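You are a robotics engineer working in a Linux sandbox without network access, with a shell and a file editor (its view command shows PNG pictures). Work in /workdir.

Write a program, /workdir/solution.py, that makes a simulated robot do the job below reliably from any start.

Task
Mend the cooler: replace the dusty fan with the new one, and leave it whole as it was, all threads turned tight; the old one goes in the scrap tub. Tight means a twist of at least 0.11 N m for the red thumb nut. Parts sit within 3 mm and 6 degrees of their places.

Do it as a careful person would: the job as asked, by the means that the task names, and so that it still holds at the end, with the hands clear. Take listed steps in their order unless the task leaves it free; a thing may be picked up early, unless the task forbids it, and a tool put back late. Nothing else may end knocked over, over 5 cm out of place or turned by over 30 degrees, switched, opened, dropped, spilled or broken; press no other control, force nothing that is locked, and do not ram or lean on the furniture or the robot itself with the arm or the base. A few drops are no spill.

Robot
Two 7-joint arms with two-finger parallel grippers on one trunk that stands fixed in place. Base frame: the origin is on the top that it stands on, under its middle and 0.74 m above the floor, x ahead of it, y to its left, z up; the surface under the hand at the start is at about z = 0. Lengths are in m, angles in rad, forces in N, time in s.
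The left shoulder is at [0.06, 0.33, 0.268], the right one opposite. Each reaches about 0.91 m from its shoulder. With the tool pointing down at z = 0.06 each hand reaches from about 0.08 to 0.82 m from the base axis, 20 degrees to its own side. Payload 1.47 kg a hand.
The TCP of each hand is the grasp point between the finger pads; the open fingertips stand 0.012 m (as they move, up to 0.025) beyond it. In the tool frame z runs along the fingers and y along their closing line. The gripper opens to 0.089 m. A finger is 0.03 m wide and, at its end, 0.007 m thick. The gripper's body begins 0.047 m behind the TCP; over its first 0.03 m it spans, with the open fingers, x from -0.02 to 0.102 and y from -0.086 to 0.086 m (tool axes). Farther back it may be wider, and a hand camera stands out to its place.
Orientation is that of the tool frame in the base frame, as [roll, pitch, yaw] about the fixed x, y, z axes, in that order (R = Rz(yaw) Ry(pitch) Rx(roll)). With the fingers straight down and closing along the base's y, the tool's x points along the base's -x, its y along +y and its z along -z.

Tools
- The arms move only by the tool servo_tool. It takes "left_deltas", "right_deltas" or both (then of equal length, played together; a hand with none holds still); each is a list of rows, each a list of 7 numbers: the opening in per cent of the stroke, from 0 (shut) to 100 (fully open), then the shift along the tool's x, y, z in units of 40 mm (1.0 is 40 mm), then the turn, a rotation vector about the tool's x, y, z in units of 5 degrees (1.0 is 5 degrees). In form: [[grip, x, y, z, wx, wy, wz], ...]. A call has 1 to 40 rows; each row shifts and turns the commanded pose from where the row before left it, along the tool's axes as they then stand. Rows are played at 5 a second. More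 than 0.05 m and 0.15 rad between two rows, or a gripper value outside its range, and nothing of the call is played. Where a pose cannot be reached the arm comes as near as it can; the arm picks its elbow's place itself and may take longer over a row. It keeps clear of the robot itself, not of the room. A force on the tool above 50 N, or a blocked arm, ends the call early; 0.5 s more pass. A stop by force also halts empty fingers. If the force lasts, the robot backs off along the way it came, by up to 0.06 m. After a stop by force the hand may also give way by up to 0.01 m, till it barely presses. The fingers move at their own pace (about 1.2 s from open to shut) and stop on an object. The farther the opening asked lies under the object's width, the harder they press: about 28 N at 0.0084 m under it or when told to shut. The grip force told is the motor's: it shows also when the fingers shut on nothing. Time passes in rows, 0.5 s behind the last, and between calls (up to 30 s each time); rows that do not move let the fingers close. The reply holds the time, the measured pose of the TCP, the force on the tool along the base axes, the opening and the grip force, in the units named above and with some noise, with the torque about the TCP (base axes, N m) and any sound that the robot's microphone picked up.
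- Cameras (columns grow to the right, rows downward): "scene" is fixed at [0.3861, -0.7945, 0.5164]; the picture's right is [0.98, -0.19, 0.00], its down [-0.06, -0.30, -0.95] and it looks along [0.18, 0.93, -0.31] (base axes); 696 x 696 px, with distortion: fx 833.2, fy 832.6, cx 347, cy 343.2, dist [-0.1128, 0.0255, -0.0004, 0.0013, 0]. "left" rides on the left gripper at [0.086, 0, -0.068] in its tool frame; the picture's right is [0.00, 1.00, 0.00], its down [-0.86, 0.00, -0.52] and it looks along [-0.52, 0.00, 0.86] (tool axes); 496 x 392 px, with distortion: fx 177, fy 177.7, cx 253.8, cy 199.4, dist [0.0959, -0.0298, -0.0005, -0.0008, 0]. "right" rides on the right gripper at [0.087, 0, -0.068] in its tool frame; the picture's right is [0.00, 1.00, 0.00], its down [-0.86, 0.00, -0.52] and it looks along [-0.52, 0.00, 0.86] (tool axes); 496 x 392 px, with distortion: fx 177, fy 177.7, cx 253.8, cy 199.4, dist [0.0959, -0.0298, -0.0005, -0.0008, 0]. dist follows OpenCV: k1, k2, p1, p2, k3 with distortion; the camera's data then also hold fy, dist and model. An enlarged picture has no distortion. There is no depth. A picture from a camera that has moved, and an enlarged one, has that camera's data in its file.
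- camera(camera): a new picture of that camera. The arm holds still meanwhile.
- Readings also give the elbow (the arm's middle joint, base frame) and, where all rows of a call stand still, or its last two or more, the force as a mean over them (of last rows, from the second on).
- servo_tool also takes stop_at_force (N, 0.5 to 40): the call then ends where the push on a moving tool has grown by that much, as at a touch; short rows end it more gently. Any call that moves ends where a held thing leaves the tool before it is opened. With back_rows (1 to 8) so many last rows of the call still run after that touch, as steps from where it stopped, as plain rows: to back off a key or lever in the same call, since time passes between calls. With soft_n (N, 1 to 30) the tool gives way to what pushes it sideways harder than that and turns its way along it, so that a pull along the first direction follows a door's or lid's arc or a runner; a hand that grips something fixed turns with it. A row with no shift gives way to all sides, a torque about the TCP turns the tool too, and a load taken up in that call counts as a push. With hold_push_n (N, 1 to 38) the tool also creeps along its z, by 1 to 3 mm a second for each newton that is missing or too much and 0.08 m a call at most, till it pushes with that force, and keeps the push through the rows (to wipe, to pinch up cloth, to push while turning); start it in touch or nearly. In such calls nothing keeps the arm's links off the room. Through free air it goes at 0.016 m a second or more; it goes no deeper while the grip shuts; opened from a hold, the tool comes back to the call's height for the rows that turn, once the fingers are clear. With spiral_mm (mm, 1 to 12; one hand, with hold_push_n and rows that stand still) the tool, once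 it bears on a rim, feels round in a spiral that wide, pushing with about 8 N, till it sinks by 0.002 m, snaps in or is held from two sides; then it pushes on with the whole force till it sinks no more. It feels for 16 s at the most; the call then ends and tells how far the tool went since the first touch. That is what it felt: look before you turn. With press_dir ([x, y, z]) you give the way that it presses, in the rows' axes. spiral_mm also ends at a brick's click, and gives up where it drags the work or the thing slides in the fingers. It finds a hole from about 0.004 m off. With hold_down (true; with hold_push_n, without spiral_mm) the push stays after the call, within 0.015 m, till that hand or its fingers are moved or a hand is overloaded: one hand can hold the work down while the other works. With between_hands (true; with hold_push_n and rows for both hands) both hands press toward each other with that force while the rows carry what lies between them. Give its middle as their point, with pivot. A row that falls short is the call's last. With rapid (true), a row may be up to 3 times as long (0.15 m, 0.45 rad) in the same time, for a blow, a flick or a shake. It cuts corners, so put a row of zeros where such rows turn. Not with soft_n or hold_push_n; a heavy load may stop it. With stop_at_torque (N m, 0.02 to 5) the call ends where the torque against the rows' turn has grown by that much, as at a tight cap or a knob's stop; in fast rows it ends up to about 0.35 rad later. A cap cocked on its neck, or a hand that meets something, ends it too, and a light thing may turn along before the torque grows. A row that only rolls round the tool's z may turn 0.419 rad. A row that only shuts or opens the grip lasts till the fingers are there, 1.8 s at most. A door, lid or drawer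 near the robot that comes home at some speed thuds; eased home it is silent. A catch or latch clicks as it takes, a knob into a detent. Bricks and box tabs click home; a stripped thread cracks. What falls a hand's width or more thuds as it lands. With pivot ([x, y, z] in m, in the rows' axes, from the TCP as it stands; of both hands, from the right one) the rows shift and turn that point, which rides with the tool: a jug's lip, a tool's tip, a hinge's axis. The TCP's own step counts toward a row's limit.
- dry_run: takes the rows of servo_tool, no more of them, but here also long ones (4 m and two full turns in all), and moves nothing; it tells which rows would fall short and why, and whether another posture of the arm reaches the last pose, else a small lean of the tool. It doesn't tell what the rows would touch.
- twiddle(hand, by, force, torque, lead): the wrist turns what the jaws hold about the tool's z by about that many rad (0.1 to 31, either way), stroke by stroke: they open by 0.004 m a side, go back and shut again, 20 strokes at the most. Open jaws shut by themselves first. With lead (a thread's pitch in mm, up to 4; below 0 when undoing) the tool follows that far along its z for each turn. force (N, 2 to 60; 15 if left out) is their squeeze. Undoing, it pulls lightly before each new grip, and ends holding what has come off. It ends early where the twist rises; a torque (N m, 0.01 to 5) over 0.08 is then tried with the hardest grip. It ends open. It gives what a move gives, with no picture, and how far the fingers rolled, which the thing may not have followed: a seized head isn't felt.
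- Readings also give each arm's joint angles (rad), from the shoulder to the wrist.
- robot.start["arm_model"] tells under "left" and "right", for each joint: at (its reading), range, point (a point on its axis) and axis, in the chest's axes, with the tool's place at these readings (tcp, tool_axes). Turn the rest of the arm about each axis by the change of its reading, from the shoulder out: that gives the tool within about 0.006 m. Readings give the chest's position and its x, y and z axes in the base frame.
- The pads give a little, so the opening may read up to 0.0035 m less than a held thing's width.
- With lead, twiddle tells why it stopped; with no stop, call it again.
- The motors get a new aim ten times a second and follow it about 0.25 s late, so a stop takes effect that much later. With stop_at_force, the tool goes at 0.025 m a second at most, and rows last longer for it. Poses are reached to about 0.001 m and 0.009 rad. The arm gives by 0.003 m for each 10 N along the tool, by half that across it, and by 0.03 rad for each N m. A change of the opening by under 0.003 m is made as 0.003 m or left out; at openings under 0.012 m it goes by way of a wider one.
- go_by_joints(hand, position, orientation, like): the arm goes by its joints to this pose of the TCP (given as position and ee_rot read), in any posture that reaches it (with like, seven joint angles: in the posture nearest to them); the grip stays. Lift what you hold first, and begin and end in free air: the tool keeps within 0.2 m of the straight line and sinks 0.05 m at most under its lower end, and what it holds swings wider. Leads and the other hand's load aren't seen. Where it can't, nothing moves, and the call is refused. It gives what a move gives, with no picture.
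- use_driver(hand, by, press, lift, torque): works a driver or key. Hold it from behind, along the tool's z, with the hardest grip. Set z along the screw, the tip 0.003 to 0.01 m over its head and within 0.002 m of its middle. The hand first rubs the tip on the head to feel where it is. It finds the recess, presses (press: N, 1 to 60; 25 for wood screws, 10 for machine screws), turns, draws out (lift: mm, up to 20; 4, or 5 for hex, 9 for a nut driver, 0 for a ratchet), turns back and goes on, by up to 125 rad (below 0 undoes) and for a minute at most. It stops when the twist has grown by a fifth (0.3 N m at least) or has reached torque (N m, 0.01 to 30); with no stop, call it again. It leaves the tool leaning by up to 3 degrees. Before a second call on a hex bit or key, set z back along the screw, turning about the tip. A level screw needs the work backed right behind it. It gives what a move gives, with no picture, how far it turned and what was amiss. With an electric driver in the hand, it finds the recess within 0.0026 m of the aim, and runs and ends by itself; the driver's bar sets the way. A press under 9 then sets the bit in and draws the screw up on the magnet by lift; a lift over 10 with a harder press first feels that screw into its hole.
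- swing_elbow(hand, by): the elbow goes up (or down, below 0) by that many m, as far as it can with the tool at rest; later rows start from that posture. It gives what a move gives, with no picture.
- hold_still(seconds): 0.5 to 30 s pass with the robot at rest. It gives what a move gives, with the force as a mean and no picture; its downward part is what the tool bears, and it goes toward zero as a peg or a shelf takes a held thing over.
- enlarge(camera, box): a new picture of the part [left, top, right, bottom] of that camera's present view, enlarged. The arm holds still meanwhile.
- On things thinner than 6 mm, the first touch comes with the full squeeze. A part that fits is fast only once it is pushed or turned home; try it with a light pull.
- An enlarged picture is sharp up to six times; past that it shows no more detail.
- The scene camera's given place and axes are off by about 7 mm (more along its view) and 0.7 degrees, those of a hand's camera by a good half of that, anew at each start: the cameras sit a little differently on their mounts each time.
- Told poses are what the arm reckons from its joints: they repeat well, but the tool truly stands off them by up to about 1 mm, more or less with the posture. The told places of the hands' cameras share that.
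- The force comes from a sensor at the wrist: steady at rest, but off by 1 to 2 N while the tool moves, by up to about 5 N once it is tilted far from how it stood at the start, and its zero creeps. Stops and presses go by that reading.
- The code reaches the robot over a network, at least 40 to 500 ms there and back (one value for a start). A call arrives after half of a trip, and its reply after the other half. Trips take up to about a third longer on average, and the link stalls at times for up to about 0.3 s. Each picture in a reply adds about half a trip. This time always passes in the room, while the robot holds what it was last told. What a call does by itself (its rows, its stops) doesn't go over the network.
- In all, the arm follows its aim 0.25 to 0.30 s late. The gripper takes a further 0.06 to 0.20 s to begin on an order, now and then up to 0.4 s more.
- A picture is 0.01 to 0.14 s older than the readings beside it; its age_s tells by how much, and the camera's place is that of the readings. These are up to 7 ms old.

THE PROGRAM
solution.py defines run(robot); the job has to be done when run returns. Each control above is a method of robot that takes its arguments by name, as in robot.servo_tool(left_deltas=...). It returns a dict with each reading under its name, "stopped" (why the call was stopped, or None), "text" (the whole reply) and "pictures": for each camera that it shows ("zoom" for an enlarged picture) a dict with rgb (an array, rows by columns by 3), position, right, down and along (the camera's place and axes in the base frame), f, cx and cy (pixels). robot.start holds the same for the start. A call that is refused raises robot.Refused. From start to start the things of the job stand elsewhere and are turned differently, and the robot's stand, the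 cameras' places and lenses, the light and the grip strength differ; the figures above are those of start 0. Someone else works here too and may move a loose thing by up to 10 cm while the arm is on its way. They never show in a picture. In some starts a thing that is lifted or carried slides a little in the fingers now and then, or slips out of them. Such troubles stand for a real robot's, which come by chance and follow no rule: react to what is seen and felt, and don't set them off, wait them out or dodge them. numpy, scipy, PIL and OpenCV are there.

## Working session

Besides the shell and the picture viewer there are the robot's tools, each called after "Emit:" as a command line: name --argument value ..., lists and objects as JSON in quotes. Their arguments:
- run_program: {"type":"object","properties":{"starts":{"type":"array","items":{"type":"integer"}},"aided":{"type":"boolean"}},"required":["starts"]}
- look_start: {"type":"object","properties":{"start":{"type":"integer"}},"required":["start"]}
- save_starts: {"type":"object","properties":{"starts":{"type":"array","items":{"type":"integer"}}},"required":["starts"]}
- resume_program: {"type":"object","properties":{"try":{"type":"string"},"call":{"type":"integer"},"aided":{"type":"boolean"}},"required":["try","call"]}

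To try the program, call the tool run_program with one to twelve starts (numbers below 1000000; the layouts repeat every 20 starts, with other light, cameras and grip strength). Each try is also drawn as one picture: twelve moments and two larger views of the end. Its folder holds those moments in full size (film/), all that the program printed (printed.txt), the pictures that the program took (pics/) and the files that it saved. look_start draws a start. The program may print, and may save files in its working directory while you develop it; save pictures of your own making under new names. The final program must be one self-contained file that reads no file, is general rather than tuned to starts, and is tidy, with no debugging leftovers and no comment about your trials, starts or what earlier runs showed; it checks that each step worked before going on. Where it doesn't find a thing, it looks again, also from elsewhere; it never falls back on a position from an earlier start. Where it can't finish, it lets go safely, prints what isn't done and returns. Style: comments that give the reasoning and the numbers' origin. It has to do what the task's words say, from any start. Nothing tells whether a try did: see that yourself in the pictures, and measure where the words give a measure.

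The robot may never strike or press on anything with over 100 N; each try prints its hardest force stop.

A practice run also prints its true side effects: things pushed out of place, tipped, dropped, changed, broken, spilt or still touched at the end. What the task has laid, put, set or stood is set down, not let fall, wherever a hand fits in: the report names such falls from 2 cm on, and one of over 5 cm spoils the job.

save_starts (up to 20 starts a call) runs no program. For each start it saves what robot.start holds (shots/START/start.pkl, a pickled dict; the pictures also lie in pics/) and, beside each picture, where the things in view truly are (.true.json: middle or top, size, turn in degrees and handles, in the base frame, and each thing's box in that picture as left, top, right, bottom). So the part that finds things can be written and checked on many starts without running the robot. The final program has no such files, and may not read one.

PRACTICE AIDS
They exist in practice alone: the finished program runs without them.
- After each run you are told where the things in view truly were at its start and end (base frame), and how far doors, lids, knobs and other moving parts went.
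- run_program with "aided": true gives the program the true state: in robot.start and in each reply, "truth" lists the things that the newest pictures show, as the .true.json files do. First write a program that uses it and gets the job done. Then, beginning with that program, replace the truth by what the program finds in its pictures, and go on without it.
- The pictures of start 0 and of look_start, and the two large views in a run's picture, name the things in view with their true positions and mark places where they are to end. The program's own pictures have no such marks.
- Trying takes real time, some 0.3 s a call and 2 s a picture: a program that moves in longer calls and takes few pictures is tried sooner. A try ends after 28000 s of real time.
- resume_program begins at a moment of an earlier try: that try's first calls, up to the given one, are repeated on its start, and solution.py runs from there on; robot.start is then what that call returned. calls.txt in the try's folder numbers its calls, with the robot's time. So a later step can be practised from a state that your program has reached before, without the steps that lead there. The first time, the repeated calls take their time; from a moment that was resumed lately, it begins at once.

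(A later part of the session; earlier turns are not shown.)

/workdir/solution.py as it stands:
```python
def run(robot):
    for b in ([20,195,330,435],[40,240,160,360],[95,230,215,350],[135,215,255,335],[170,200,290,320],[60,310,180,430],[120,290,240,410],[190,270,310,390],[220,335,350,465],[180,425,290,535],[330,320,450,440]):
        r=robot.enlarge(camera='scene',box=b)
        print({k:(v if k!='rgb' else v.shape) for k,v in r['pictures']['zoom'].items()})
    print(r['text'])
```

Emit:
run_program --starts '[2]' --aided true

```text
start 2: the program ran to its end; ended at 2 s after 11 calls; force stops 0; side effects: none; picture: runs/002_start2/film.png
truly, at the start (base frame, m): dummy load middle [0.52, 0.274, 0.053], turned 53.0 degrees; new fan middle [0.44, 0.09, 0.021], turned -172.0 degrees; blue dust filter middle [0.517, 0.276, 0.082], turned 53.0 degrees; white finger guard middle [0.517, 0.276, 0.09], turned 53.0 degrees; red thumb nut middle [0.522, 0.241, 0.1], turned 53.0 degrees; red thumb nut middle [0.513, 0.311, 0.1], turned 53.0 degrees; dusty fan middle [0.517, 0.276, 0.066], turned 53.0 degrees; scrap tub top [0.705, 0.418, 0.012], turned 44.0 degrees; cooler leaflet middle [0.328, 0.517, 0.133], turned 50.0 degrees; cooler project board middle [0.544, 0.289, 0.004], turned 44.0 degrees
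truly, at the end (base frame, m): dummy load middle [0.52, 0.274, 0.053], turned 53.0 degrees; new fan middle [0.44, 0.09, 0.021], turned -172.0 degrees; blue dust filter middle [0.517, 0.276, 0.082], turned 53.0 degrees; white finger guard middle [0.517, 0.276, 0.09], turned 53.0 degrees; red thumb nut middle [0.522, 0.241, 0.1], turned 53.0 degrees; red thumb nut middle [0.513, 0.311, 0.1], turned 53.0 degrees; dusty fan middle [0.517, 0.276, 0.066], turned 53.0 degrees; scrap tub top [0.705, 0.418, 0.012], turned 44.0 degrees; cooler leaflet middle [0.328, 0.517, 0.133], turned 50.0 degrees; cooler project board middle [0.544, 0.289, 0.004], turned 44.0 degrees
ay([ 0.1614,  0.9414, -0.296 ]), 'f': 4655.3, 'cx': 1747.5, 'cy': 593.7, 'age_s': 0.1, 'rgb': (696, 696, 3)}
{'position': array([ 0.4114, -0.8241,  0.4802]), 'right': array([ 0.9856, -0.1689,  0.    ]), 'down': array([-0.05  , -0.2918, -0.9552]), 'along': array([ 0.1614,  0.9414, -0.296 ]), 'f': 4713.1, 'cx': 1445.2, 'cy': 653.0, 'age_s': 0.081, 'rgb': (696, 696, 3)}
{'position': array([ 0.4114, -0.8241,  0.4802]), 'right': array([ 0.9856, -0.1689,  0.    ]), 'down': array([-0.05  , -0.2918, -0.9552]), 'along': array([ 0.1614,  0.9414, -0.296 ]), 'f': 4745.8, 'cx': 1220.8, 'cy': 740.6, 'age_s': 0.061, 'rgb': (696, 696, 3)}
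{'position': array([ 0.4114, -0.8241,  0.4802]), 'right': array([ 0.9856, -0.1689,  0.    ]), 'down': array([-0.05  , -0.2918, -0.9552]), 'along': array([ 0.1614,  0.9414, -0.296 ]), 'f': 4765.6, 'cx': 1022.0, 'cy': 827.9, 'age_s': 0.098, 'rgb': (696, 696, 3)}
{'position': array([ 0.4114, -0.8241,  0.4802]), 'right': array([ 0.9856, -0.1689,  0.    ]), 'down': array([-0.05  , -0.2918, -0.9552]), 'along': array([ 0.1614,  0.9414, -0.296 ]), 'f': 4684.0, 'cx': 1640.0, 'cy': 194.5, 'age_s': 0.068, 'rgb': (696, 696, 3)}
{'position': array([ 0.4114, -0.8241,  0.4802]), 'right': array([ 0.9856, -0.1689,  0.    ]), 'down': array([-0.05  , -0.2918, -0.9552]), 'along': array([ 0.1614,  0.9414, -0.296 ]), 'f': 4749.1, 'cx': 1307.3, 'cy': 308.5, 'age_s': 0.052, 'rgb': (696, 696, 3)}
{'position': array([ 0.4114, -0.8241,  0.4802]), 'right': array([ 0.9856, -0.1689,  0.    ]), 'down': array([-0.05  , -0.2918, -0.9552]), 'along': array([ 0.1614,  0.9414, -0.296 ]), 'f': 4795.7, 'cx': 908.8, 'cy': 424.4, 'age_s': 0.079, 'rgb': (696, 696, 3)}
{'position': array([ 0.4114, -0.8241,  0.4802]), 'right': array([ 0.9856, -0.1689,  0.    ]), 'down': array([-0.05  , -0.2918, -0.9552]), 'along': array([ 0.1614,  0.9414, -0.296 ]), 'f': 4431.9, 'cx': 679.9, 'cy': 43.7, 'age_s': 0.059, 'rgb': (696, 696, 3)}
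{'position': array([ 0.4114, -0.8241,  0.4802]), 'right': array([ 0.9856, -0.1689,  0.    ]), 'down': array([-0.05  , -0.2918, -0.9552]), 'along': array([ 0.1614,  0.9414, -0.296 ]), 'f': 5173.3, 'cx': 1050.0, 'cy': -509.6, 'age_s': 0.106, 'rgb': (696, 696, 3)}
{'position': array([ 0.4114, -0.8241,  0.4802]), 'right': array([ 0.9856, -0.1689,  0.    ]), 'down': array([-0.05  , -0.2918, -0.9552]), 'along': array([ 0.1614,  0.9414, -0.296 ]), 'f': 4816.0, 'cx': 98.7, 'cy': 134.3, 'age_s': 0.087, 'rgb': (696, 696, 3)}
5.78 times; it has an f, cx and cy of its own
```

```bash
cd /workdir; ls runs/002_start2 runs/002_start2/pics; cat runs/002_start2/calls.txt; cat > mont.py <<'EOF'
import sys
from PIL import Image
out=sys.argv[1]; cols=int(sys.argv[2]); sz=int(sys.argv[3]); fs=sys.argv[4:]
ims=[Image.open(f).convert('RGB') for f in fs]
ims=[i.resize((sz,int(i.height*sz/i.width)),Image.LANCZOS) for i in ims]
h=max(i.height for i in ims)
rows=(len(ims)+cols-1)//cols
M=Image.new('RGB',(cols*sz,rows*h))
for k,i in enumerate(ims): M.paste(i,((k%cols)*sz,(k//cols)*h))
M.save(out)
EOF
cd runs/002_start2/pics; python3 /workdir/mont.py /workdir/view/a.png 2 696 001_zoom.png 002_zoom.png 003_zoom.png 005_zoom.png;  python3 /workdir/mont.py /workdir/view/b.png 2 696 006_zoom.png 008_zoom.png 009_zoom.png 010_zoom.png
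```

```text
runs/002_start2:
calls.txt
film
film.png
pics
printed.txt
solution.py

runs/002_start2/pics:
000_left.json
000_left.png
000_right.json
000_right.png
000_scene.json
000_scene.png
001_zoom.json
001_zoom.png
002_zoom.json
002_zoom.png
003_zoom.json
003_zoom.png
004_zoom.json
004_zoom.png
005_zoom.json
005_zoom.png
006_zoom.json
006_zoom.png
007_zoom.json
007_zoom.png
008_zoom.json
008_zoom.png
009_zoom.json
009_zoom.png
010_zoom.json
010_zoom.png
011_zoom.json
011_zoom.png
1 0.1 s enlarge
2 0.3 s enlarge
3 0.5 s enlarge
4 0.6 s enlarge
5 0.8 s enlarge
6 1.0 s enlarge
7 1.2 s enlarge
8 1.4 s enlarge
9 1.6 s enlarge
10 1.7 s enlarge
11 1.9 s enlarge
```

View /workdir/view/a.png

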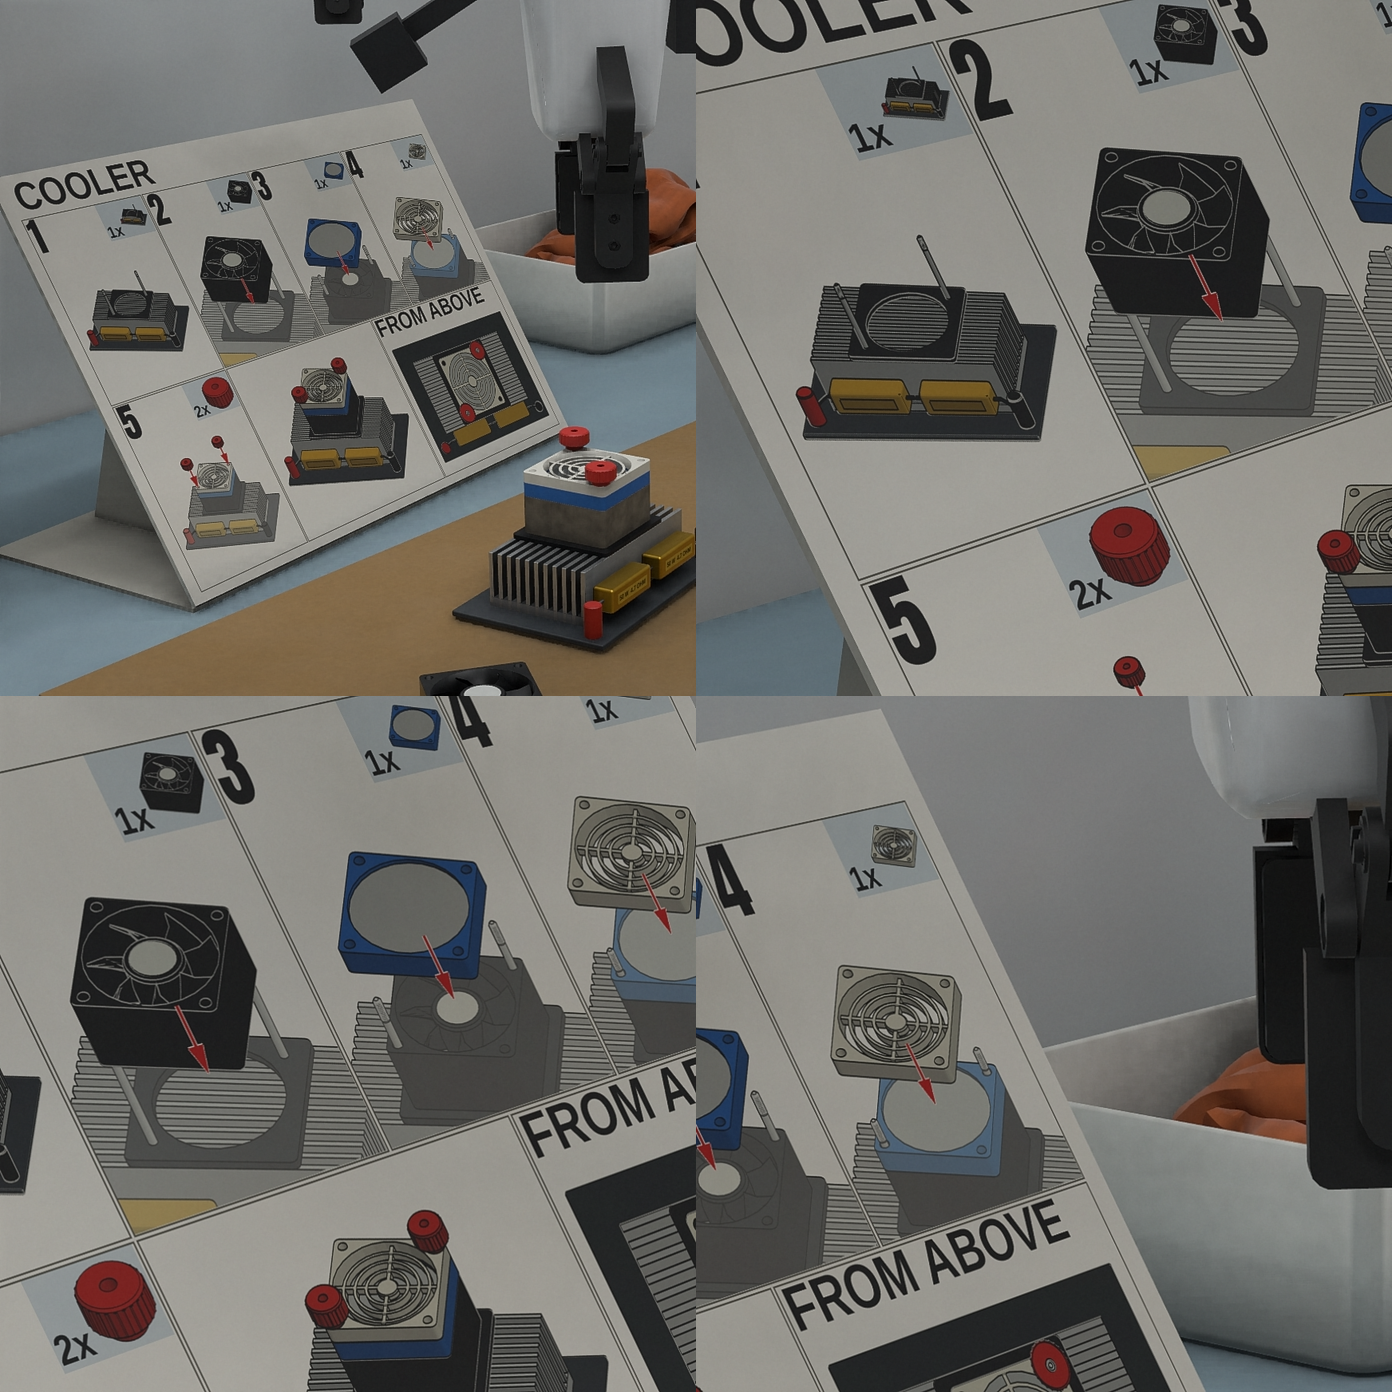

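View /workdir/view/b.png

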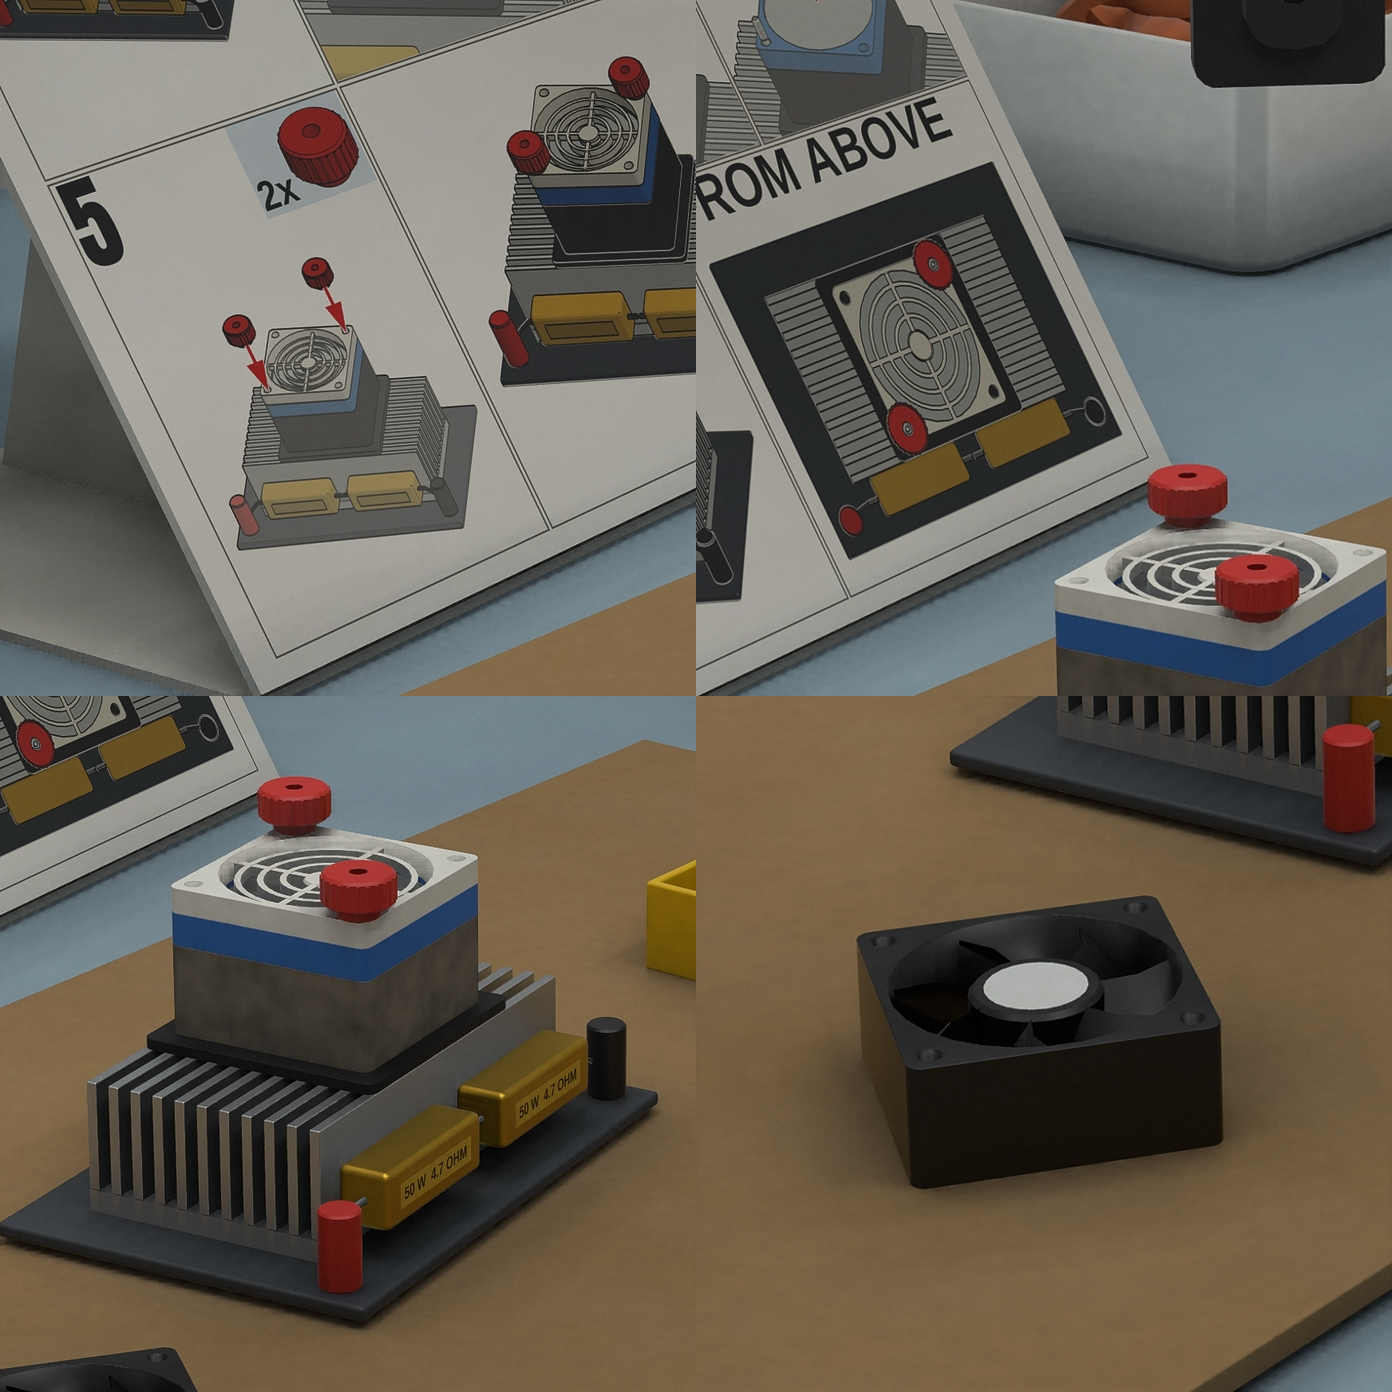

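```bash
cd /workdir; mkdir -p dev; cat > dev/base.py <<'EOF'
import numpy as np, pickle, cv2
from scipy.spatial.transform import Rotation as Rot
np.set_printoptions(precision=4, suppress=True, linewidth=200)
def down(yaw): return Rot.from_euler('xyz',[np.pi,0,yaw]).as_matrix()
class Arm:
    def __init__(s, robot, hand):
        s.r=robot; s.h=hand; s.last=robot.start; s.grip=100; s.log=[]; s.truth=robot.start.get('truth')
        if s.last[hand+'_gripper_force']>3: s.grip=0
        else: s.grip=min(100,s.last[hand+'_gripper_width']/0.0887*100)
    def take(s, rep, tag=''):
        if s.h+'_position' in rep: s.last=rep
        if rep.get('truth'): s.truth=rep['truth']
        l=s.last
        print(f"{tag:10s} t={l['time_s']:.1f} p={s.p} rot={np.degrees(l[s.h+'_ee_rot']).round(2)} F={l[s.h+'_contact_force']} M={l[s.h+'_moment']} w={l[s.h+'_gripper_width']} g={l[s.h+'_gripper_force']} j7={l[s.h+'_joint angles'][6]} stop={rep['stopped']} pics={list(rep.get('pictures',{}))}")
        return rep
    @property
    def p(s): return np.array(s.last[s.h+'_position'])
    @property
    def R(s): return Rot.from_euler('xyz',s.last[s.h+'_ee_rot']).as_matrix()
    @property
    def yaw(s): return np.arctan2(s.R[1,0],s.R[0,0])
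    def rows(s,p,R,step=0.03,rstep=0.13,grip=None,turn=None):
        g=s.grip if grip is None else grip
        p0,R0=s.p,s.R
        rv=Rot.from_matrix(R0.T@R).as_rotvec()
        n=int(max(1,np.ceil(np.linalg.norm(p-p0)/step),np.ceil(np.linalg.norm(rv)/rstep)))
        out=[];Rk=R0
        for k in range(n):
            out.append([g,*(Rk.T@(p-p0)/n/0.04),*(np.degrees(rv/n)/5)])
            Rk=Rk@Rot.from_rotvec(rv/n).as_matrix()
        return [[float(v) for v in r] for r in out]
    def servo(s,rows,tag='',**kw):
        s.grip=rows[-1][0]
        return s.take(s.r.servo_tool(**{s.h+'_deltas':rows},**kw),tag)
    def go(s,p,yaw,step=0.03,grip=None,tag='go',**kw):
        rows=s.rows(np.array(p,float),down(yaw),step,grip=grip)
        while len(rows)>40:
            s.servo(rows[:40],tag,**kw); rows=s.rows(np.array(p,float),down(yaw),step,grip=grip)
        rep=s.servo(rows,tag,**kw)
        print('     err mm',(s.p-p)*1000, 'deg',np.degrees(Rot.from_matrix(s.R@down(yaw).T).as_rotvec()))
        return rep
    def jaws(s,w,tag='jaws'):
        return s.servo([[float(np.clip(w/0.0887*100,0,100)),0,0,0,0,0,0]],tag)
    def zoom(s,box): return s.r.enlarge(camera=s.h,box=[int(b) for b in box])
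def things(tr):
    if isinstance(tr,dict):
        if 'things' in tr: return tr['things']
        return [t for v in tr.values() for t in things(v)]
    return tr
def thing(tr,name): return [t for t in things(tr) if t['name']==name]
EOF
cat > dev/e1.py <<'EOF'
def run(robot):
    L=Arm(robot,'left'); Rr=Arm(robot,'right')
    print(str(robot.start['truth'])[:600])
    tr=robot.start['truth']
    g=thing(tr,'white finger guard')[0]; c=np.array(g['centre']); yaw=np.radians(g['yaw'])
    Rr.go([0.35,-0.25,0.32],np.pi)
    L.take(Rr.last)
    L.go([c[0],c[1],0.3],np.radians(90))
    print(L.last['text'])
    L.go([c[0],c[1],0.25],np.radians(0))
    robot.camera(camera='left')
    y=yaw-np.pi/2
    L.go([c[0],c[1],0.16],y)
    L.go([c[0],c[1],0.16],y)
    r=robot.camera(camera='left'); print(r['text'])
    L.zoom([190,150,320,280])
    L.go([c[0]-0.07*np.cos(y),c[1]-0.07*np.sin(y),0.14],y)
    robot.camera(camera='left')
    L.zoom([170,40,340,210])
    f=thing(tr,'new fan')[0]; cf=np.array(f['centre'])
    L.go([cf[0]-0.07*np.cos(y),cf[1]-0.07*np.sin(y),0.14],y)
    L.go([cf[0]-0.07*np.cos(y),cf[1]-0.07*np.sin(y),0.07],y)
    L.zoom([170,40,340,210])
    L.go([cf[0]-0.07*np.cos(y),cf[1]-0.07*np.sin(y),0.16],y)
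    n=np.array(thing(tr,'red thumb nut')[0]['centre'])
    L.go([n[0],n[1],0.16],y)
    L.jaws(0.035)
    L.go([n[0],n[1],0.125],y)
    robot.camera(camera='left')
    L.zoom([190,200,320,330])
    robot.enlarge(camera='scene',box=[220,300,350,430])
EOF
cat dev/base.py dev/e1.py > solution.py
```

```text
(no output)
```

Emit:
run_program --starts '[2]' --aided true

```text
start 2: the program ran to its end; ended at 24 s after 21 calls; force stops 0; side effects: none; picture: runs/003_start2/film.png
truly, at the start (base frame, m): dummy load middle [0.52, 0.274, 0.053], turned 53.0 degrees; new fan middle [0.44, 0.09, 0.021], turned -172.0 degrees; blue dust filter middle [0.517, 0.276, 0.082], turned 53.0 degrees; white finger guard middle [0.517, 0.276, 0.09], turned 53.0 degrees; red thumb nut middle [0.522, 0.241, 0.1], turned 53.0 degrees; red thumb nut middle [0.513, 0.311, 0.1], turned 53.0 degrees; dusty fan middle [0.517, 0.276, 0.066], turned 53.0 degrees; scrap tub top [0.705, 0.418, 0.012], turned 44.0 degrees; cooler leaflet middle [0.328, 0.517, 0.133], turned 50.0 degrees; cooler project board middle [0.544, 0.289, 0.004], turned 44.0 degrees
truly, at the end (base frame, m): dummy load middle [0.52, 0.274, 0.053], turned 53.0 degrees; new fan middle [0.44, 0.09, 0.021], turned -172.0 degrees; blue dust filter middle [0.517, 0.276, 0.082], turned 53.0 degrees; white finger guard middle [0.517, 0.276, 0.09], turned 53.0 degrees; red thumb nut middle [0.522, 0.241, 0.1], turned 53.0 degrees; red thumb nut middle [0.513, 0.311, 0.1], turned 53.0 degrees; dusty fan middle [0.517, 0.276, 0.066], turned 53.0 degrees; scrap tub top [0.705, 0.418, 0.012], turned 44.0 degrees; cooler project board middle [0.544, 0.289, 0.004], turned 44.0 degrees; scrap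 tub middle [0.705, 0.418, 0.022], turned 44.0 degrees; cooler leaflet middle [0.328, 0.517, 0.133], turned 50.0 degrees
.1, -0.1]
right_moment: [0.01, 0.04, 0.0]
right_gripper_width: 0.0887
right_gripper_force: 0.0
right_joint angles: [0.239, -0.613, 0.023, 2.321, 0.014, 1.433, -2.887]
right_elbow: [-0.0618, -0.359, 0.5378]
left joints allow a turn about the tool's z of: [4.712, -1.396]
chest position: [-0.0, -0.0001, 0.268]
chest axes: [[1.0, -0.0001, 0.0], [0.0001, 1.0, 0.0], [0.0, 0.0, 1.0]]
go         t=9.4 p=[0.517  0.2764 0.2495] rot=[-179.91    0.23    0.11] F=[0.0, -0.1, 0.2] M=[0.01, -0.01, 0.01] w=0.0887 g=0.0 j7=0.096 stop=None pics=[]
     err mm [ 0.   0.4 -0.5] deg [0.091  0.2293 0.1144]
go         t=11.3 p=[0.5169 0.276  0.1594] rot=[-179.97    0.    -37.13] F=[0.3, -0.2, -0.1] M=[0.03, 0.01, -0.01] w=0.0887 g=0.0 j7=-0.501 stop=None pics=[]
     err mm [-0.1  0.  -0.6] deg [ 0.0271 -0.0205 -0.1277]
go         t=12.2 p=[0.5167 0.2763 0.1607] rot=[-179.91   -0.29  -37.01] F=[0.0, -0.1, 0.1] M=[0.02, 0.0, 0.0] w=0.0887 g=0.0 j7=-0.503 stop=None pics=[]
     err mm [-0.3  0.3  0.7] deg [-0.0996 -0.2837 -0.0128]
taken
go         t=13.8 p=[0.4614 0.3183 0.1413] rot=[179.91   0.11 -37.07] F=[0.0, -0.1, 0.4] M=[0.01, 0.0, -0.01] w=0.0887 g=0.1 j7=-0.674 stop=None pics=[]
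     err mm [0.3045 0.1729 1.3   ] deg [-0.0038  0.1464 -0.0703]
go         t=16.2 p=[0.3846 0.1317 0.138 ] rot=[-179.74    0.4   -36.9 ] F=[0.1, -0.2, -0.1] M=[0.02, 0.02, -0.01] w=0.0887 g=0.0 j7=-0.269 stop=None pics=[]
     err mm [ 0.5045 -0.4271 -2.    ] deg [0.4514 0.1623 0.1006]
go         t=17.4 p=[0.3844 0.1318 0.0699] rot=[179.79  -0.11 -36.96] F=[0.1, 0.0, 0.0] M=[-0.01, 0.01, 0.0] w=0.0887 g=0.0 j7=-0.105 stop=None pics=[]
     err mm [ 0.3045 -0.3271 -0.1   ] deg [-0.2334  0.0323  0.044 ]
go         t=19.0 p=[0.3833 0.1322 0.1603] rot=[179.91  -0.4  -36.9 ] F=[-0.1, -0.3, 0.3] M=[0.05, -0.01, 0.0] w=0.0887 g=0.0 j7=-0.333 stop=None pics=[]
     err mm [-0.7955  0.0729  0.3   ] deg [-0.314  -0.2657  0.1012]
go         t=21.0 p=[0.5233 0.2414 0.1601] rot=[-179.79    0.23  -37.18] F=[-0.2, -0.2, 0.0] M=[0.02, -0.04, -0.01] w=0.0887 g=0.1 j7=-0.386 stop=None pics=[]
     err mm [1.3 0.4 0.1] deg [ 0.3024  0.0587 -0.1854]
jaws       t=22.6 p=[0.5228 0.2413 0.1601] rot=[-179.79    0.11  -37.18] F=[-0.2, -0.2, 0.1] M=[0.03, -0.02, -0.01] w=0.0356 g=0.1 j7=-0.387 stop=None pics=[]
go         t=23.7 p=[0.5219 0.2401 0.125 ] rot=[-179.79    0.23  -37.18] F=[-0.2, -0.2, 0.3] M=[0.02, -0.02, 0.0] w=0.0356 g=0.1 j7=-0.337 stop=None pics=[]
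     err mm [-0.1 -0.9  0. ] deg [ 0.3024  0.0587 -0.1854]
```

```bash
cd /workdir/runs/003_start2; head -40 printed.txt | cut -c1-400; ls pics | grep png; cd pics;  python3 /workdir/mont.py /workdir/view/a.png 3 496 $(ls *.png | tail -n +4)
```

```text
[{'name': 'dummy load', 'centre': [0.52, 0.274, 0.053], 'size': [0.16, 0.11, 0.09], 'yaw': 53.0, 'tilt': 0, 'foot_top_z': [0.008, 0.098]}, {'name': 'new fan', 'centre': [0.44, 0.09, 0.021], 'size': [0.06, 0.06, 0.025], 'yaw': -172.0, 'tilt': 0, 'foot_top_z': [0.008, 0.033]}, {'name': 'blue dust filter', 'centre': [0.517, 0.276, 0.082], 'size': [0.06, 0.06, 0.009], 'yaw': 53.0, 'tilt': 0, 'foot_top
go         t=2.8 p=[ 0.3495 -0.2498  0.3205] rot=[179.91   0.   179.91] F=[0.2, 0.1, -0.2] M=[-0.01, 0.03, 0.0] w=0.0887 g=0.0 j7=-2.885 stop=None pics=[]
     err mm [-0.5  0.2  0.5] deg [ 0.0913 -0.0001 -0.0913]
           t=2.8 p=[0.3721 0.538  0.3618] rot=[-180.02    0.    179.91] F=[-0.1, -0.1, 0.0] M=[0.02, -0.02, 0.0] w=0.0887 g=0.1 j7=2.435 stop=None pics=[]
go         t=6.2 p=[0.5168 0.2764 0.3004] rot=[179.91   0.23  90.01] F=[0.1, 0.4, 0.3] M=[-0.04, 0.01, 0.0] w=0.0887 g=0.2 j7=1.642 stop=None pics=[]
     err mm [-0.2  0.4  0.4] deg [-0.2292 -0.0913  0.0119]
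time_s: 6.2
left_position: [0.5168, 0.2764, 0.3004]
left_ee_rot: [3.14, 0.004, 1.571]
left_contact_force: [0.1, 0.4, 0.3]
left_moment: [-0.04, 0.01, 0.0]
left_gripper_width: 0.0887
left_gripper_force: 0.2
left_joint angles: [-0.552, -0.084, 0.641, 1.908, 0.054, 1.3, 1.642]
left_elbow: [0.0909, 0.312, 0.5641]
right_position: [0.3495, -0.2499, 0.3207]
right_ee_rot: [-3.141, -0.002, 3.14]
right_contact_force: [0.3, -0.1, -0.1]
right_moment: [0.01, 0.04, 0.0]
right_gripper_width: 0.0887
right_gripper_force: 0.0
right_joint angles: [0.239, -0.613, 0.023, 2.321, 0.014, 1.433, -2.887]
right_elbow: [-0.0618, -0.359, 0.5378]
left joints allow a turn about the tool's z of: [4.712, -1.396]
chest position: [-0.0, -0.0001, 0.268]
chest axes: [[1.0, -0.0001, 0.0], [0.0001, 1.0, 0.0], [0.0, 0.0, 1.0]]
go         t=9.4 p=[0.517  0.2764 0.2495] rot=[-179.91    0.23    0.11] F=[0.0, -0.1, 0.2] M=[0.01, -0.01, 0.01] w=0.0887 g=0.0 j7=0.096 stop=None pics=[]
     err mm [ 0.   0.4 -0.5] deg [0.091  0.2293 0.1144]
go         t=11.3 p=[0.5169 0.276  0.1594] rot=[-179.97    0.    -37.13] F=[0.3, -0.2, -0.1] M=[0.03, 0.01, -0.01] w=0.0887 g=0.0 j7=-0.501 stop=None pics=[]
     err mm [-0.1  0.  -0.6] deg [ 0.0271 -0.0205 -0.1277]
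go         t=12.2 p=[0.5167 0.2763 0.1607] rot=[-179.91   -0.29  -37.01] F=[0.0, -0.1, 0.1] M=[0.02, 0.0, 0.0] w=0.0887 g=0.0 j7=-0.503 stop=None pics=[]
     err mm [-0.3  0.3  0.7] deg [-0.0996 -0.2837 -0.0128]
taken
go         t=13.8 p=[0.4614 0.3183 0.1413] rot=[179.91   0.11 -37.07] F=[0.0, -0.1, 0.4] M=[0.01, 0.0, -0.01] w=0.0887 g=0.1 j7=-0.674 stop=None pics=[]
     err mm [0.3045 0.1729 1.3   ] deg [-0.0038  0.1464 -0.0703]
go         t=16.2 p=[0.3846 0.1317 0.138 ] rot=[-179.74    0.4   -36.9 ] F=[0.1, -0.2, -0.1] M=[0.02, 0.02, -0.01] w=0.0887 g=0.0 j7=-0.269 stop=None pics=[]
     err mm [ 0.5045 -0.4271 -2.    ] deg [0.4514 0.1623 0.1006]
go         t=17.4 p=[0.3844 0.1318 0.0699] rot=[179.79  -0.11 -36.96] F=[0.1, 0.0, 0.0] M=[-0.01, 0.01, 0.0] w=0.0887 g=0.0 j7=-0.105 stop=None pics=[]
     err mm [ 0.3045 -0.3271 -0.1   ] deg [-0.2334  0.0323  0.044 ]
go         t=19.0 p=[0.3833 0.1322 0.1603] rot=[179.91  -0.4  -36.9 ] F=[-0.1, -0.3, 0.3] M=[0.05, -0.01, 0.0] w=0.0887 g=0.0 j7=-0.333 stop=None pics=[]
000_left.png
000_right.png
000_scene.png
005_left.png
009_left.png
010_zoom.png
012_left.png
013_zoom.png
017_zoom.png
023_left.png
024_zoom.png
025_zoom.png
```

View /workdir/view/a.png

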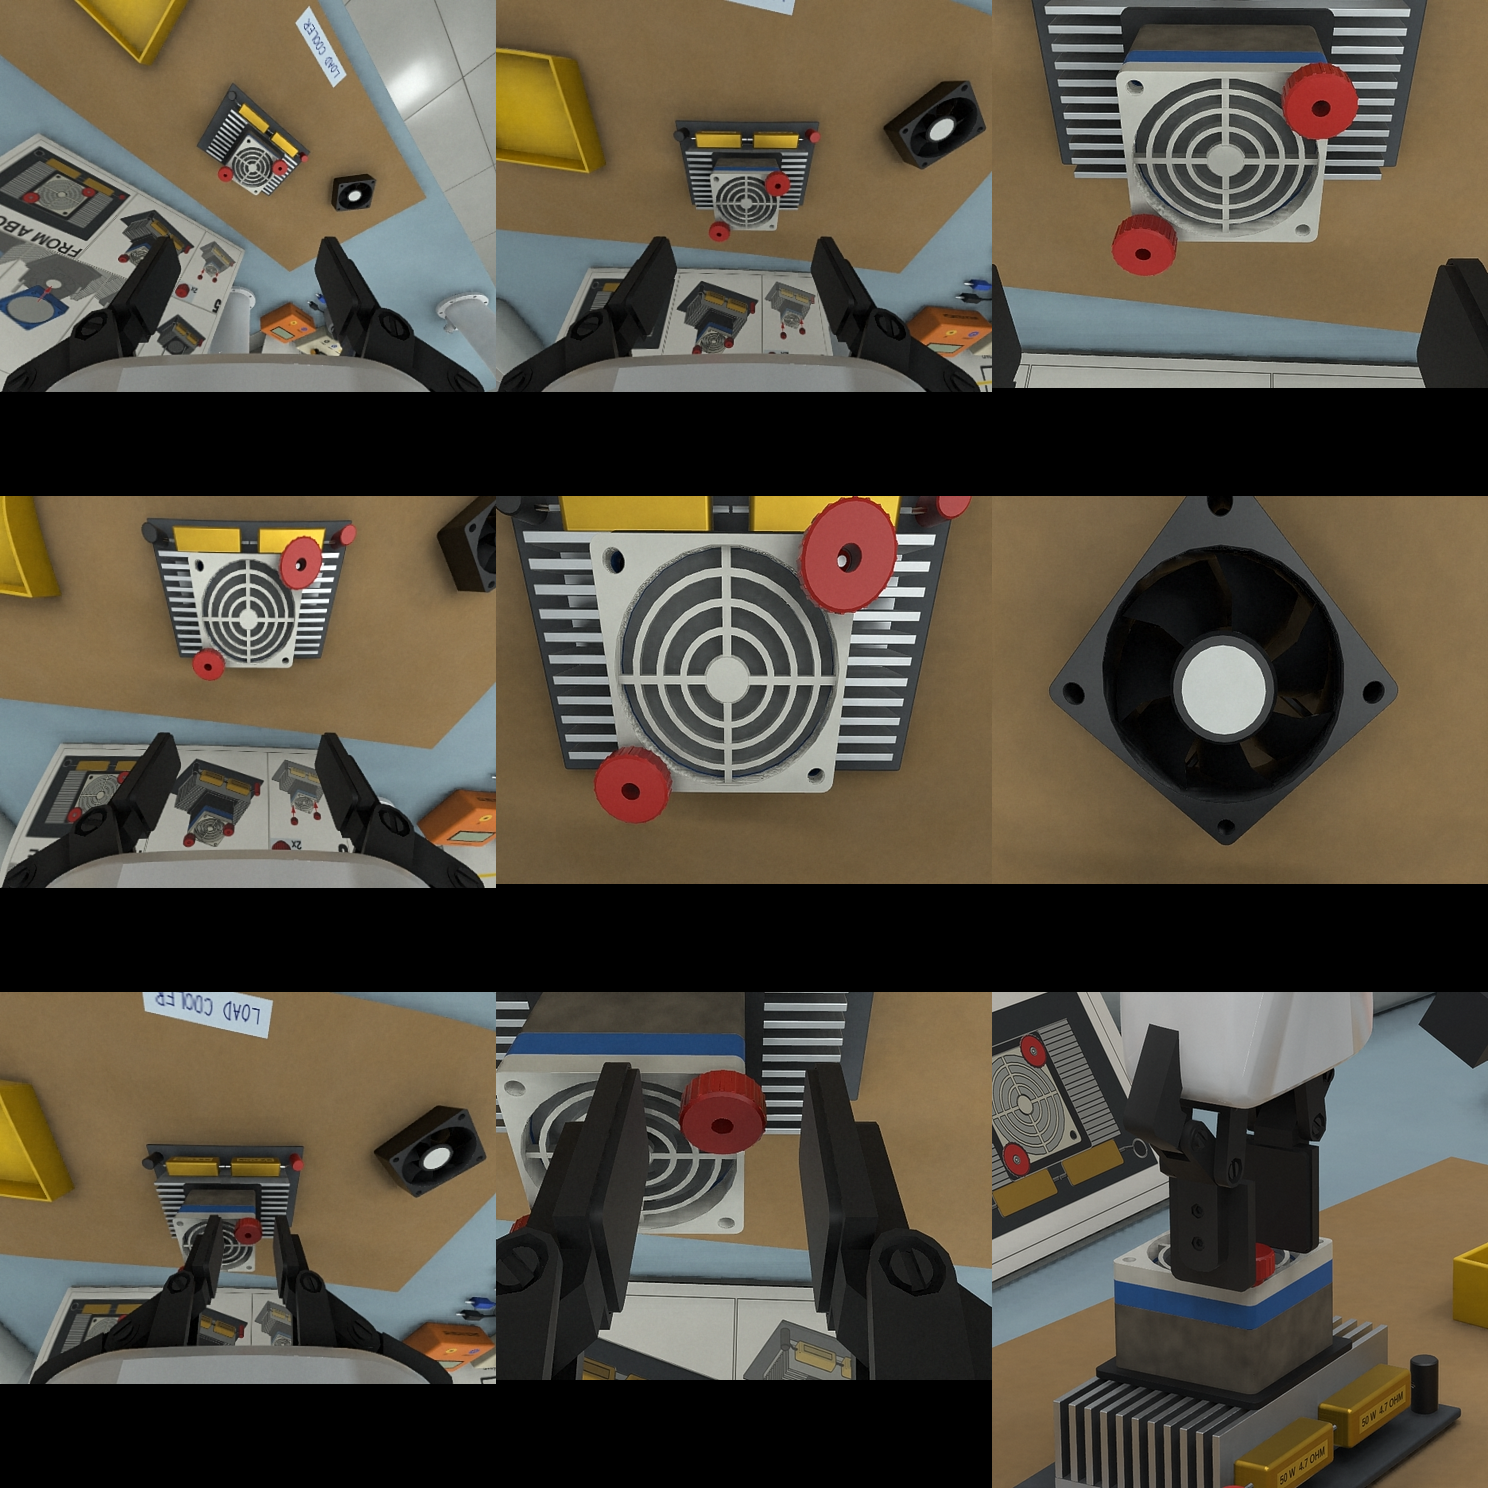

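```bash
cd /workdir; cat > dev/e2.py <<'EOF'
def run(robot):
    L=Arm(robot,'left'); Rr=Arm(robot,'right')
    Rr.go([0.35,-0.25,0.32],np.pi)
    L.take(Rr.last)
    L.go([0.42,0.25,0.3],np.radians(90))
    y=np.radians(-45)
    L.go([0.38,0.2,0.2],np.radians(0))
    L.go([0.38,0.2,0.06],y)
    for k in range(4): L.servo([[100,0,0,0,0,0,0]]*2,'zero')
    for k in range(2): L.take(robot.hold_still(seconds=1),'still')
    for k in range(5): L.servo([[100,0.0005/0.04,0,0,0,0,0]],'x.5')
    for k in range(5): L.servo([[100,0,-0.0003/0.04,0,0,0,0]],'y-.3')
    for k in range(4): L.servo([[100,0,0,0,0,0,0.1]],'rz.5')
    for k in range(5): L.go([0.38,0.2,0.06],y)
    for w in (0.0887,0.075,0.068,0.06,0.04,0.027,0.019,0.0):
        L.jaws(w)
        L.go([0.38,0.2,0.04],y)
        L.go([0.38,0.2,0.01],y,step=0.001,stop_at_force=3)
        L.take(robot.hold_still(seconds=0.5),'still')
        L.go([0.38,0.2,0.045],y)
EOF
cat dev/base.py dev/e2.py > solution.py
```

```text
(no output)
```

Emit:
run_program --starts '[2]' --aided true

```text
start 2: the program ran to its end; ended at 93 s after 69 calls; force stops 0; side effects: none; picture: runs/004_start2/film.png
truly, at the start (base frame, m): dummy load middle [0.52, 0.274, 0.053], turned 53.0 degrees; new fan middle [0.44, 0.09, 0.021], turned -172.0 degrees; blue dust filter middle [0.517, 0.276, 0.082], turned 53.0 degrees; white finger guard middle [0.517, 0.276, 0.09], turned 53.0 degrees; red thumb nut middle [0.522, 0.241, 0.1], turned 53.0 degrees; red thumb nut middle [0.513, 0.311, 0.1], turned 53.0 degrees; dusty fan middle [0.517, 0.276, 0.066], turned 53.0 degrees; scrap tub top [0.705, 0.418, 0.012], turned 44.0 degrees; cooler leaflet middle [0.328, 0.517, 0.133], turned 50.0 degrees; cooler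 project board middle [0.544, 0.289, 0.004], turned 44.0 degrees
truly, at the end (base frame, m): dummy load middle [0.52, 0.274, 0.053], turned 53.0 degrees; new fan middle [0.44, 0.09, 0.021], turned -172.0 degrees; blue dust filter middle [0.517, 0.276, 0.082], turned 53.0 degrees; white finger guard middle [0.517, 0.276, 0.09], turned 53.0 degrees; red thumb nut middle [0.522, 0.241, 0.1], turned 53.0 degrees; red thumb nut middle [0.513, 0.311, 0.1], turned 53.0 degrees; dusty fan middle [0.517, 0.276, 0.066], turned 53.0 degrees; scrap tub top [0.705, 0.418, 0.012], turned 44.0 degrees; cooler project board middle [0.544, 0.289, 0.004], turned 44.0 degrees; yellow banana plug middle [0.14, 0.02, 0.007], turned 45.0 degrees; cooler leaflet middle [0.328, 0.517, 0.133], turned 50.0 degrees; scrap tub middle [0.705, 0.418, 0.022], turned 44.0 degrees
, 0.1, 0.2] M=[-0.02, -0.04, 0.0] w=0.0268 g=0.2 j7=-0.387 stop=None pics=[]
go         t=79.4 p=[0.3796 0.1997 0.0444] rot=[-180.02   -0.11  -44.98] F=[-0.2, -0.1, 0.0] M=[0.02, -0.03, -0.01] w=0.0268 g=0.0 j7=-0.412 stop=None pics=[]
     err mm [-0.4 -0.3 -0.6] deg [-0.0975 -0.0645  0.0228]
jaws       t=80.7 p=[0.3796 0.1998 0.0443] rot=[-180.02   -0.11  -44.98] F=[-0.2, -0.2, -0.1] M=[0.03, -0.03, -0.01] w=0.0187 g=0.1 j7=-0.412 stop=None pics=[]
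go         t=81.5 p=[0.3802 0.2008 0.0405] rot=[179.79   0.34 -44.98] F=[0.0, -0.2, 0.0] M=[0.02, -0.01, 0.0] w=0.0187 g=0.1 j7=-0.408 stop=None pics=[]
     err mm [0.2 0.8 0.5] deg [0.0975 0.3887 0.0234]
go         t=84.1 p=[0.3804 0.2004 0.0333] rot=[179.79   0.34 -44.98] F=[-0.5, 0.0, 0.8] M=[0.0, -0.03, 0.0] w=0.0187 g=0.0 j7=-0.391 stop=stopped in row 10 (left hand): the force on the tool changed by as much as was asked; the commanded pose now lies on the row's line, as far along as the tool got pics=[]
     err mm [ 0.4  0.4 23.3] deg [0.0975 0.3887 0.0234]
still      t=85.2 p=[0.3805 0.2004 0.0333] rot=[179.79   0.34 -44.98] F=[-0.3, 0.1, 0.6] M=[0.0, -0.01, 0.0] w=0.0187 g=0.1 j7=-0.391 stop=None pics=[]
go         t=86.0 p=[0.379  0.1996 0.0452] rot=[-179.91   -0.11  -45.03] F=[-0.4, -0.1, -0.4] M=[0.02, -0.04, -0.01] w=0.0187 g=0.0 j7=-0.415 stop=None pics=[]
     err mm [-1.  -0.4  0.2] deg [-0.0165 -0.1455 -0.0344]
jaws       t=87.2 p=[0.3793 0.1993 0.0454] rot=[-179.91   -0.11  -45.03] F=[0.0, -0.2, -0.1] M=[0.03, 0.0, 0.0] w=0.0 g=22.8 j7=-0.414 stop=None pics=[]
go         t=88.1 p=[0.3806 0.2    0.0401] rot=[-179.91   -0.11  -45.03] F=[0.0, -0.4, 0.0] M=[0.05, -0.01, 0.0] w=0.0 g=22.8 j7=-0.403 stop=None pics=[]
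     err mm [0.6 0.  0.1] deg [-0.0165 -0.1455 -0.0344]
go         t=90.6 p=[0.3805 0.2006 0.0325] rot=[-179.91   -0.11  -45.03] F=[-0.1, 0.3, 0.4] M=[-0.02, -0.03, 0.0] w=0.0 g=22.0 j7=-0.386 stop=stopped in row 10 (left hand): the force on the tool changed by as much as was asked; the commanded pose now lies on the row's line, as far along as the tool got pics=[]
     err mm [ 0.5  0.6 22.5] deg [-0.0165 -0.1455 -0.0344]
still      t=91.8 p=[0.3805 0.2005 0.0325] rot=[-179.91   -0.11  -45.03] F=[-0.2, 0.3, 0.2] M=[-0.03, -0.03, 0.0] w=0.0 g=22.4 j7=-0.386 stop=None pics=[]
go         t=92.6 p=[0.3795 0.1996 0.0445] rot=[-179.91   -0.11  -44.92] F=[-0.6, 0.3, 0.1] M=[-0.03, -0.07, 0.0] w=0.0 g=22.7 j7=-0.414 stop=None pics=[]
     err mm [-0.5 -0.4 -0.5] deg [-0.0164 -0.1456  0.0802]
```

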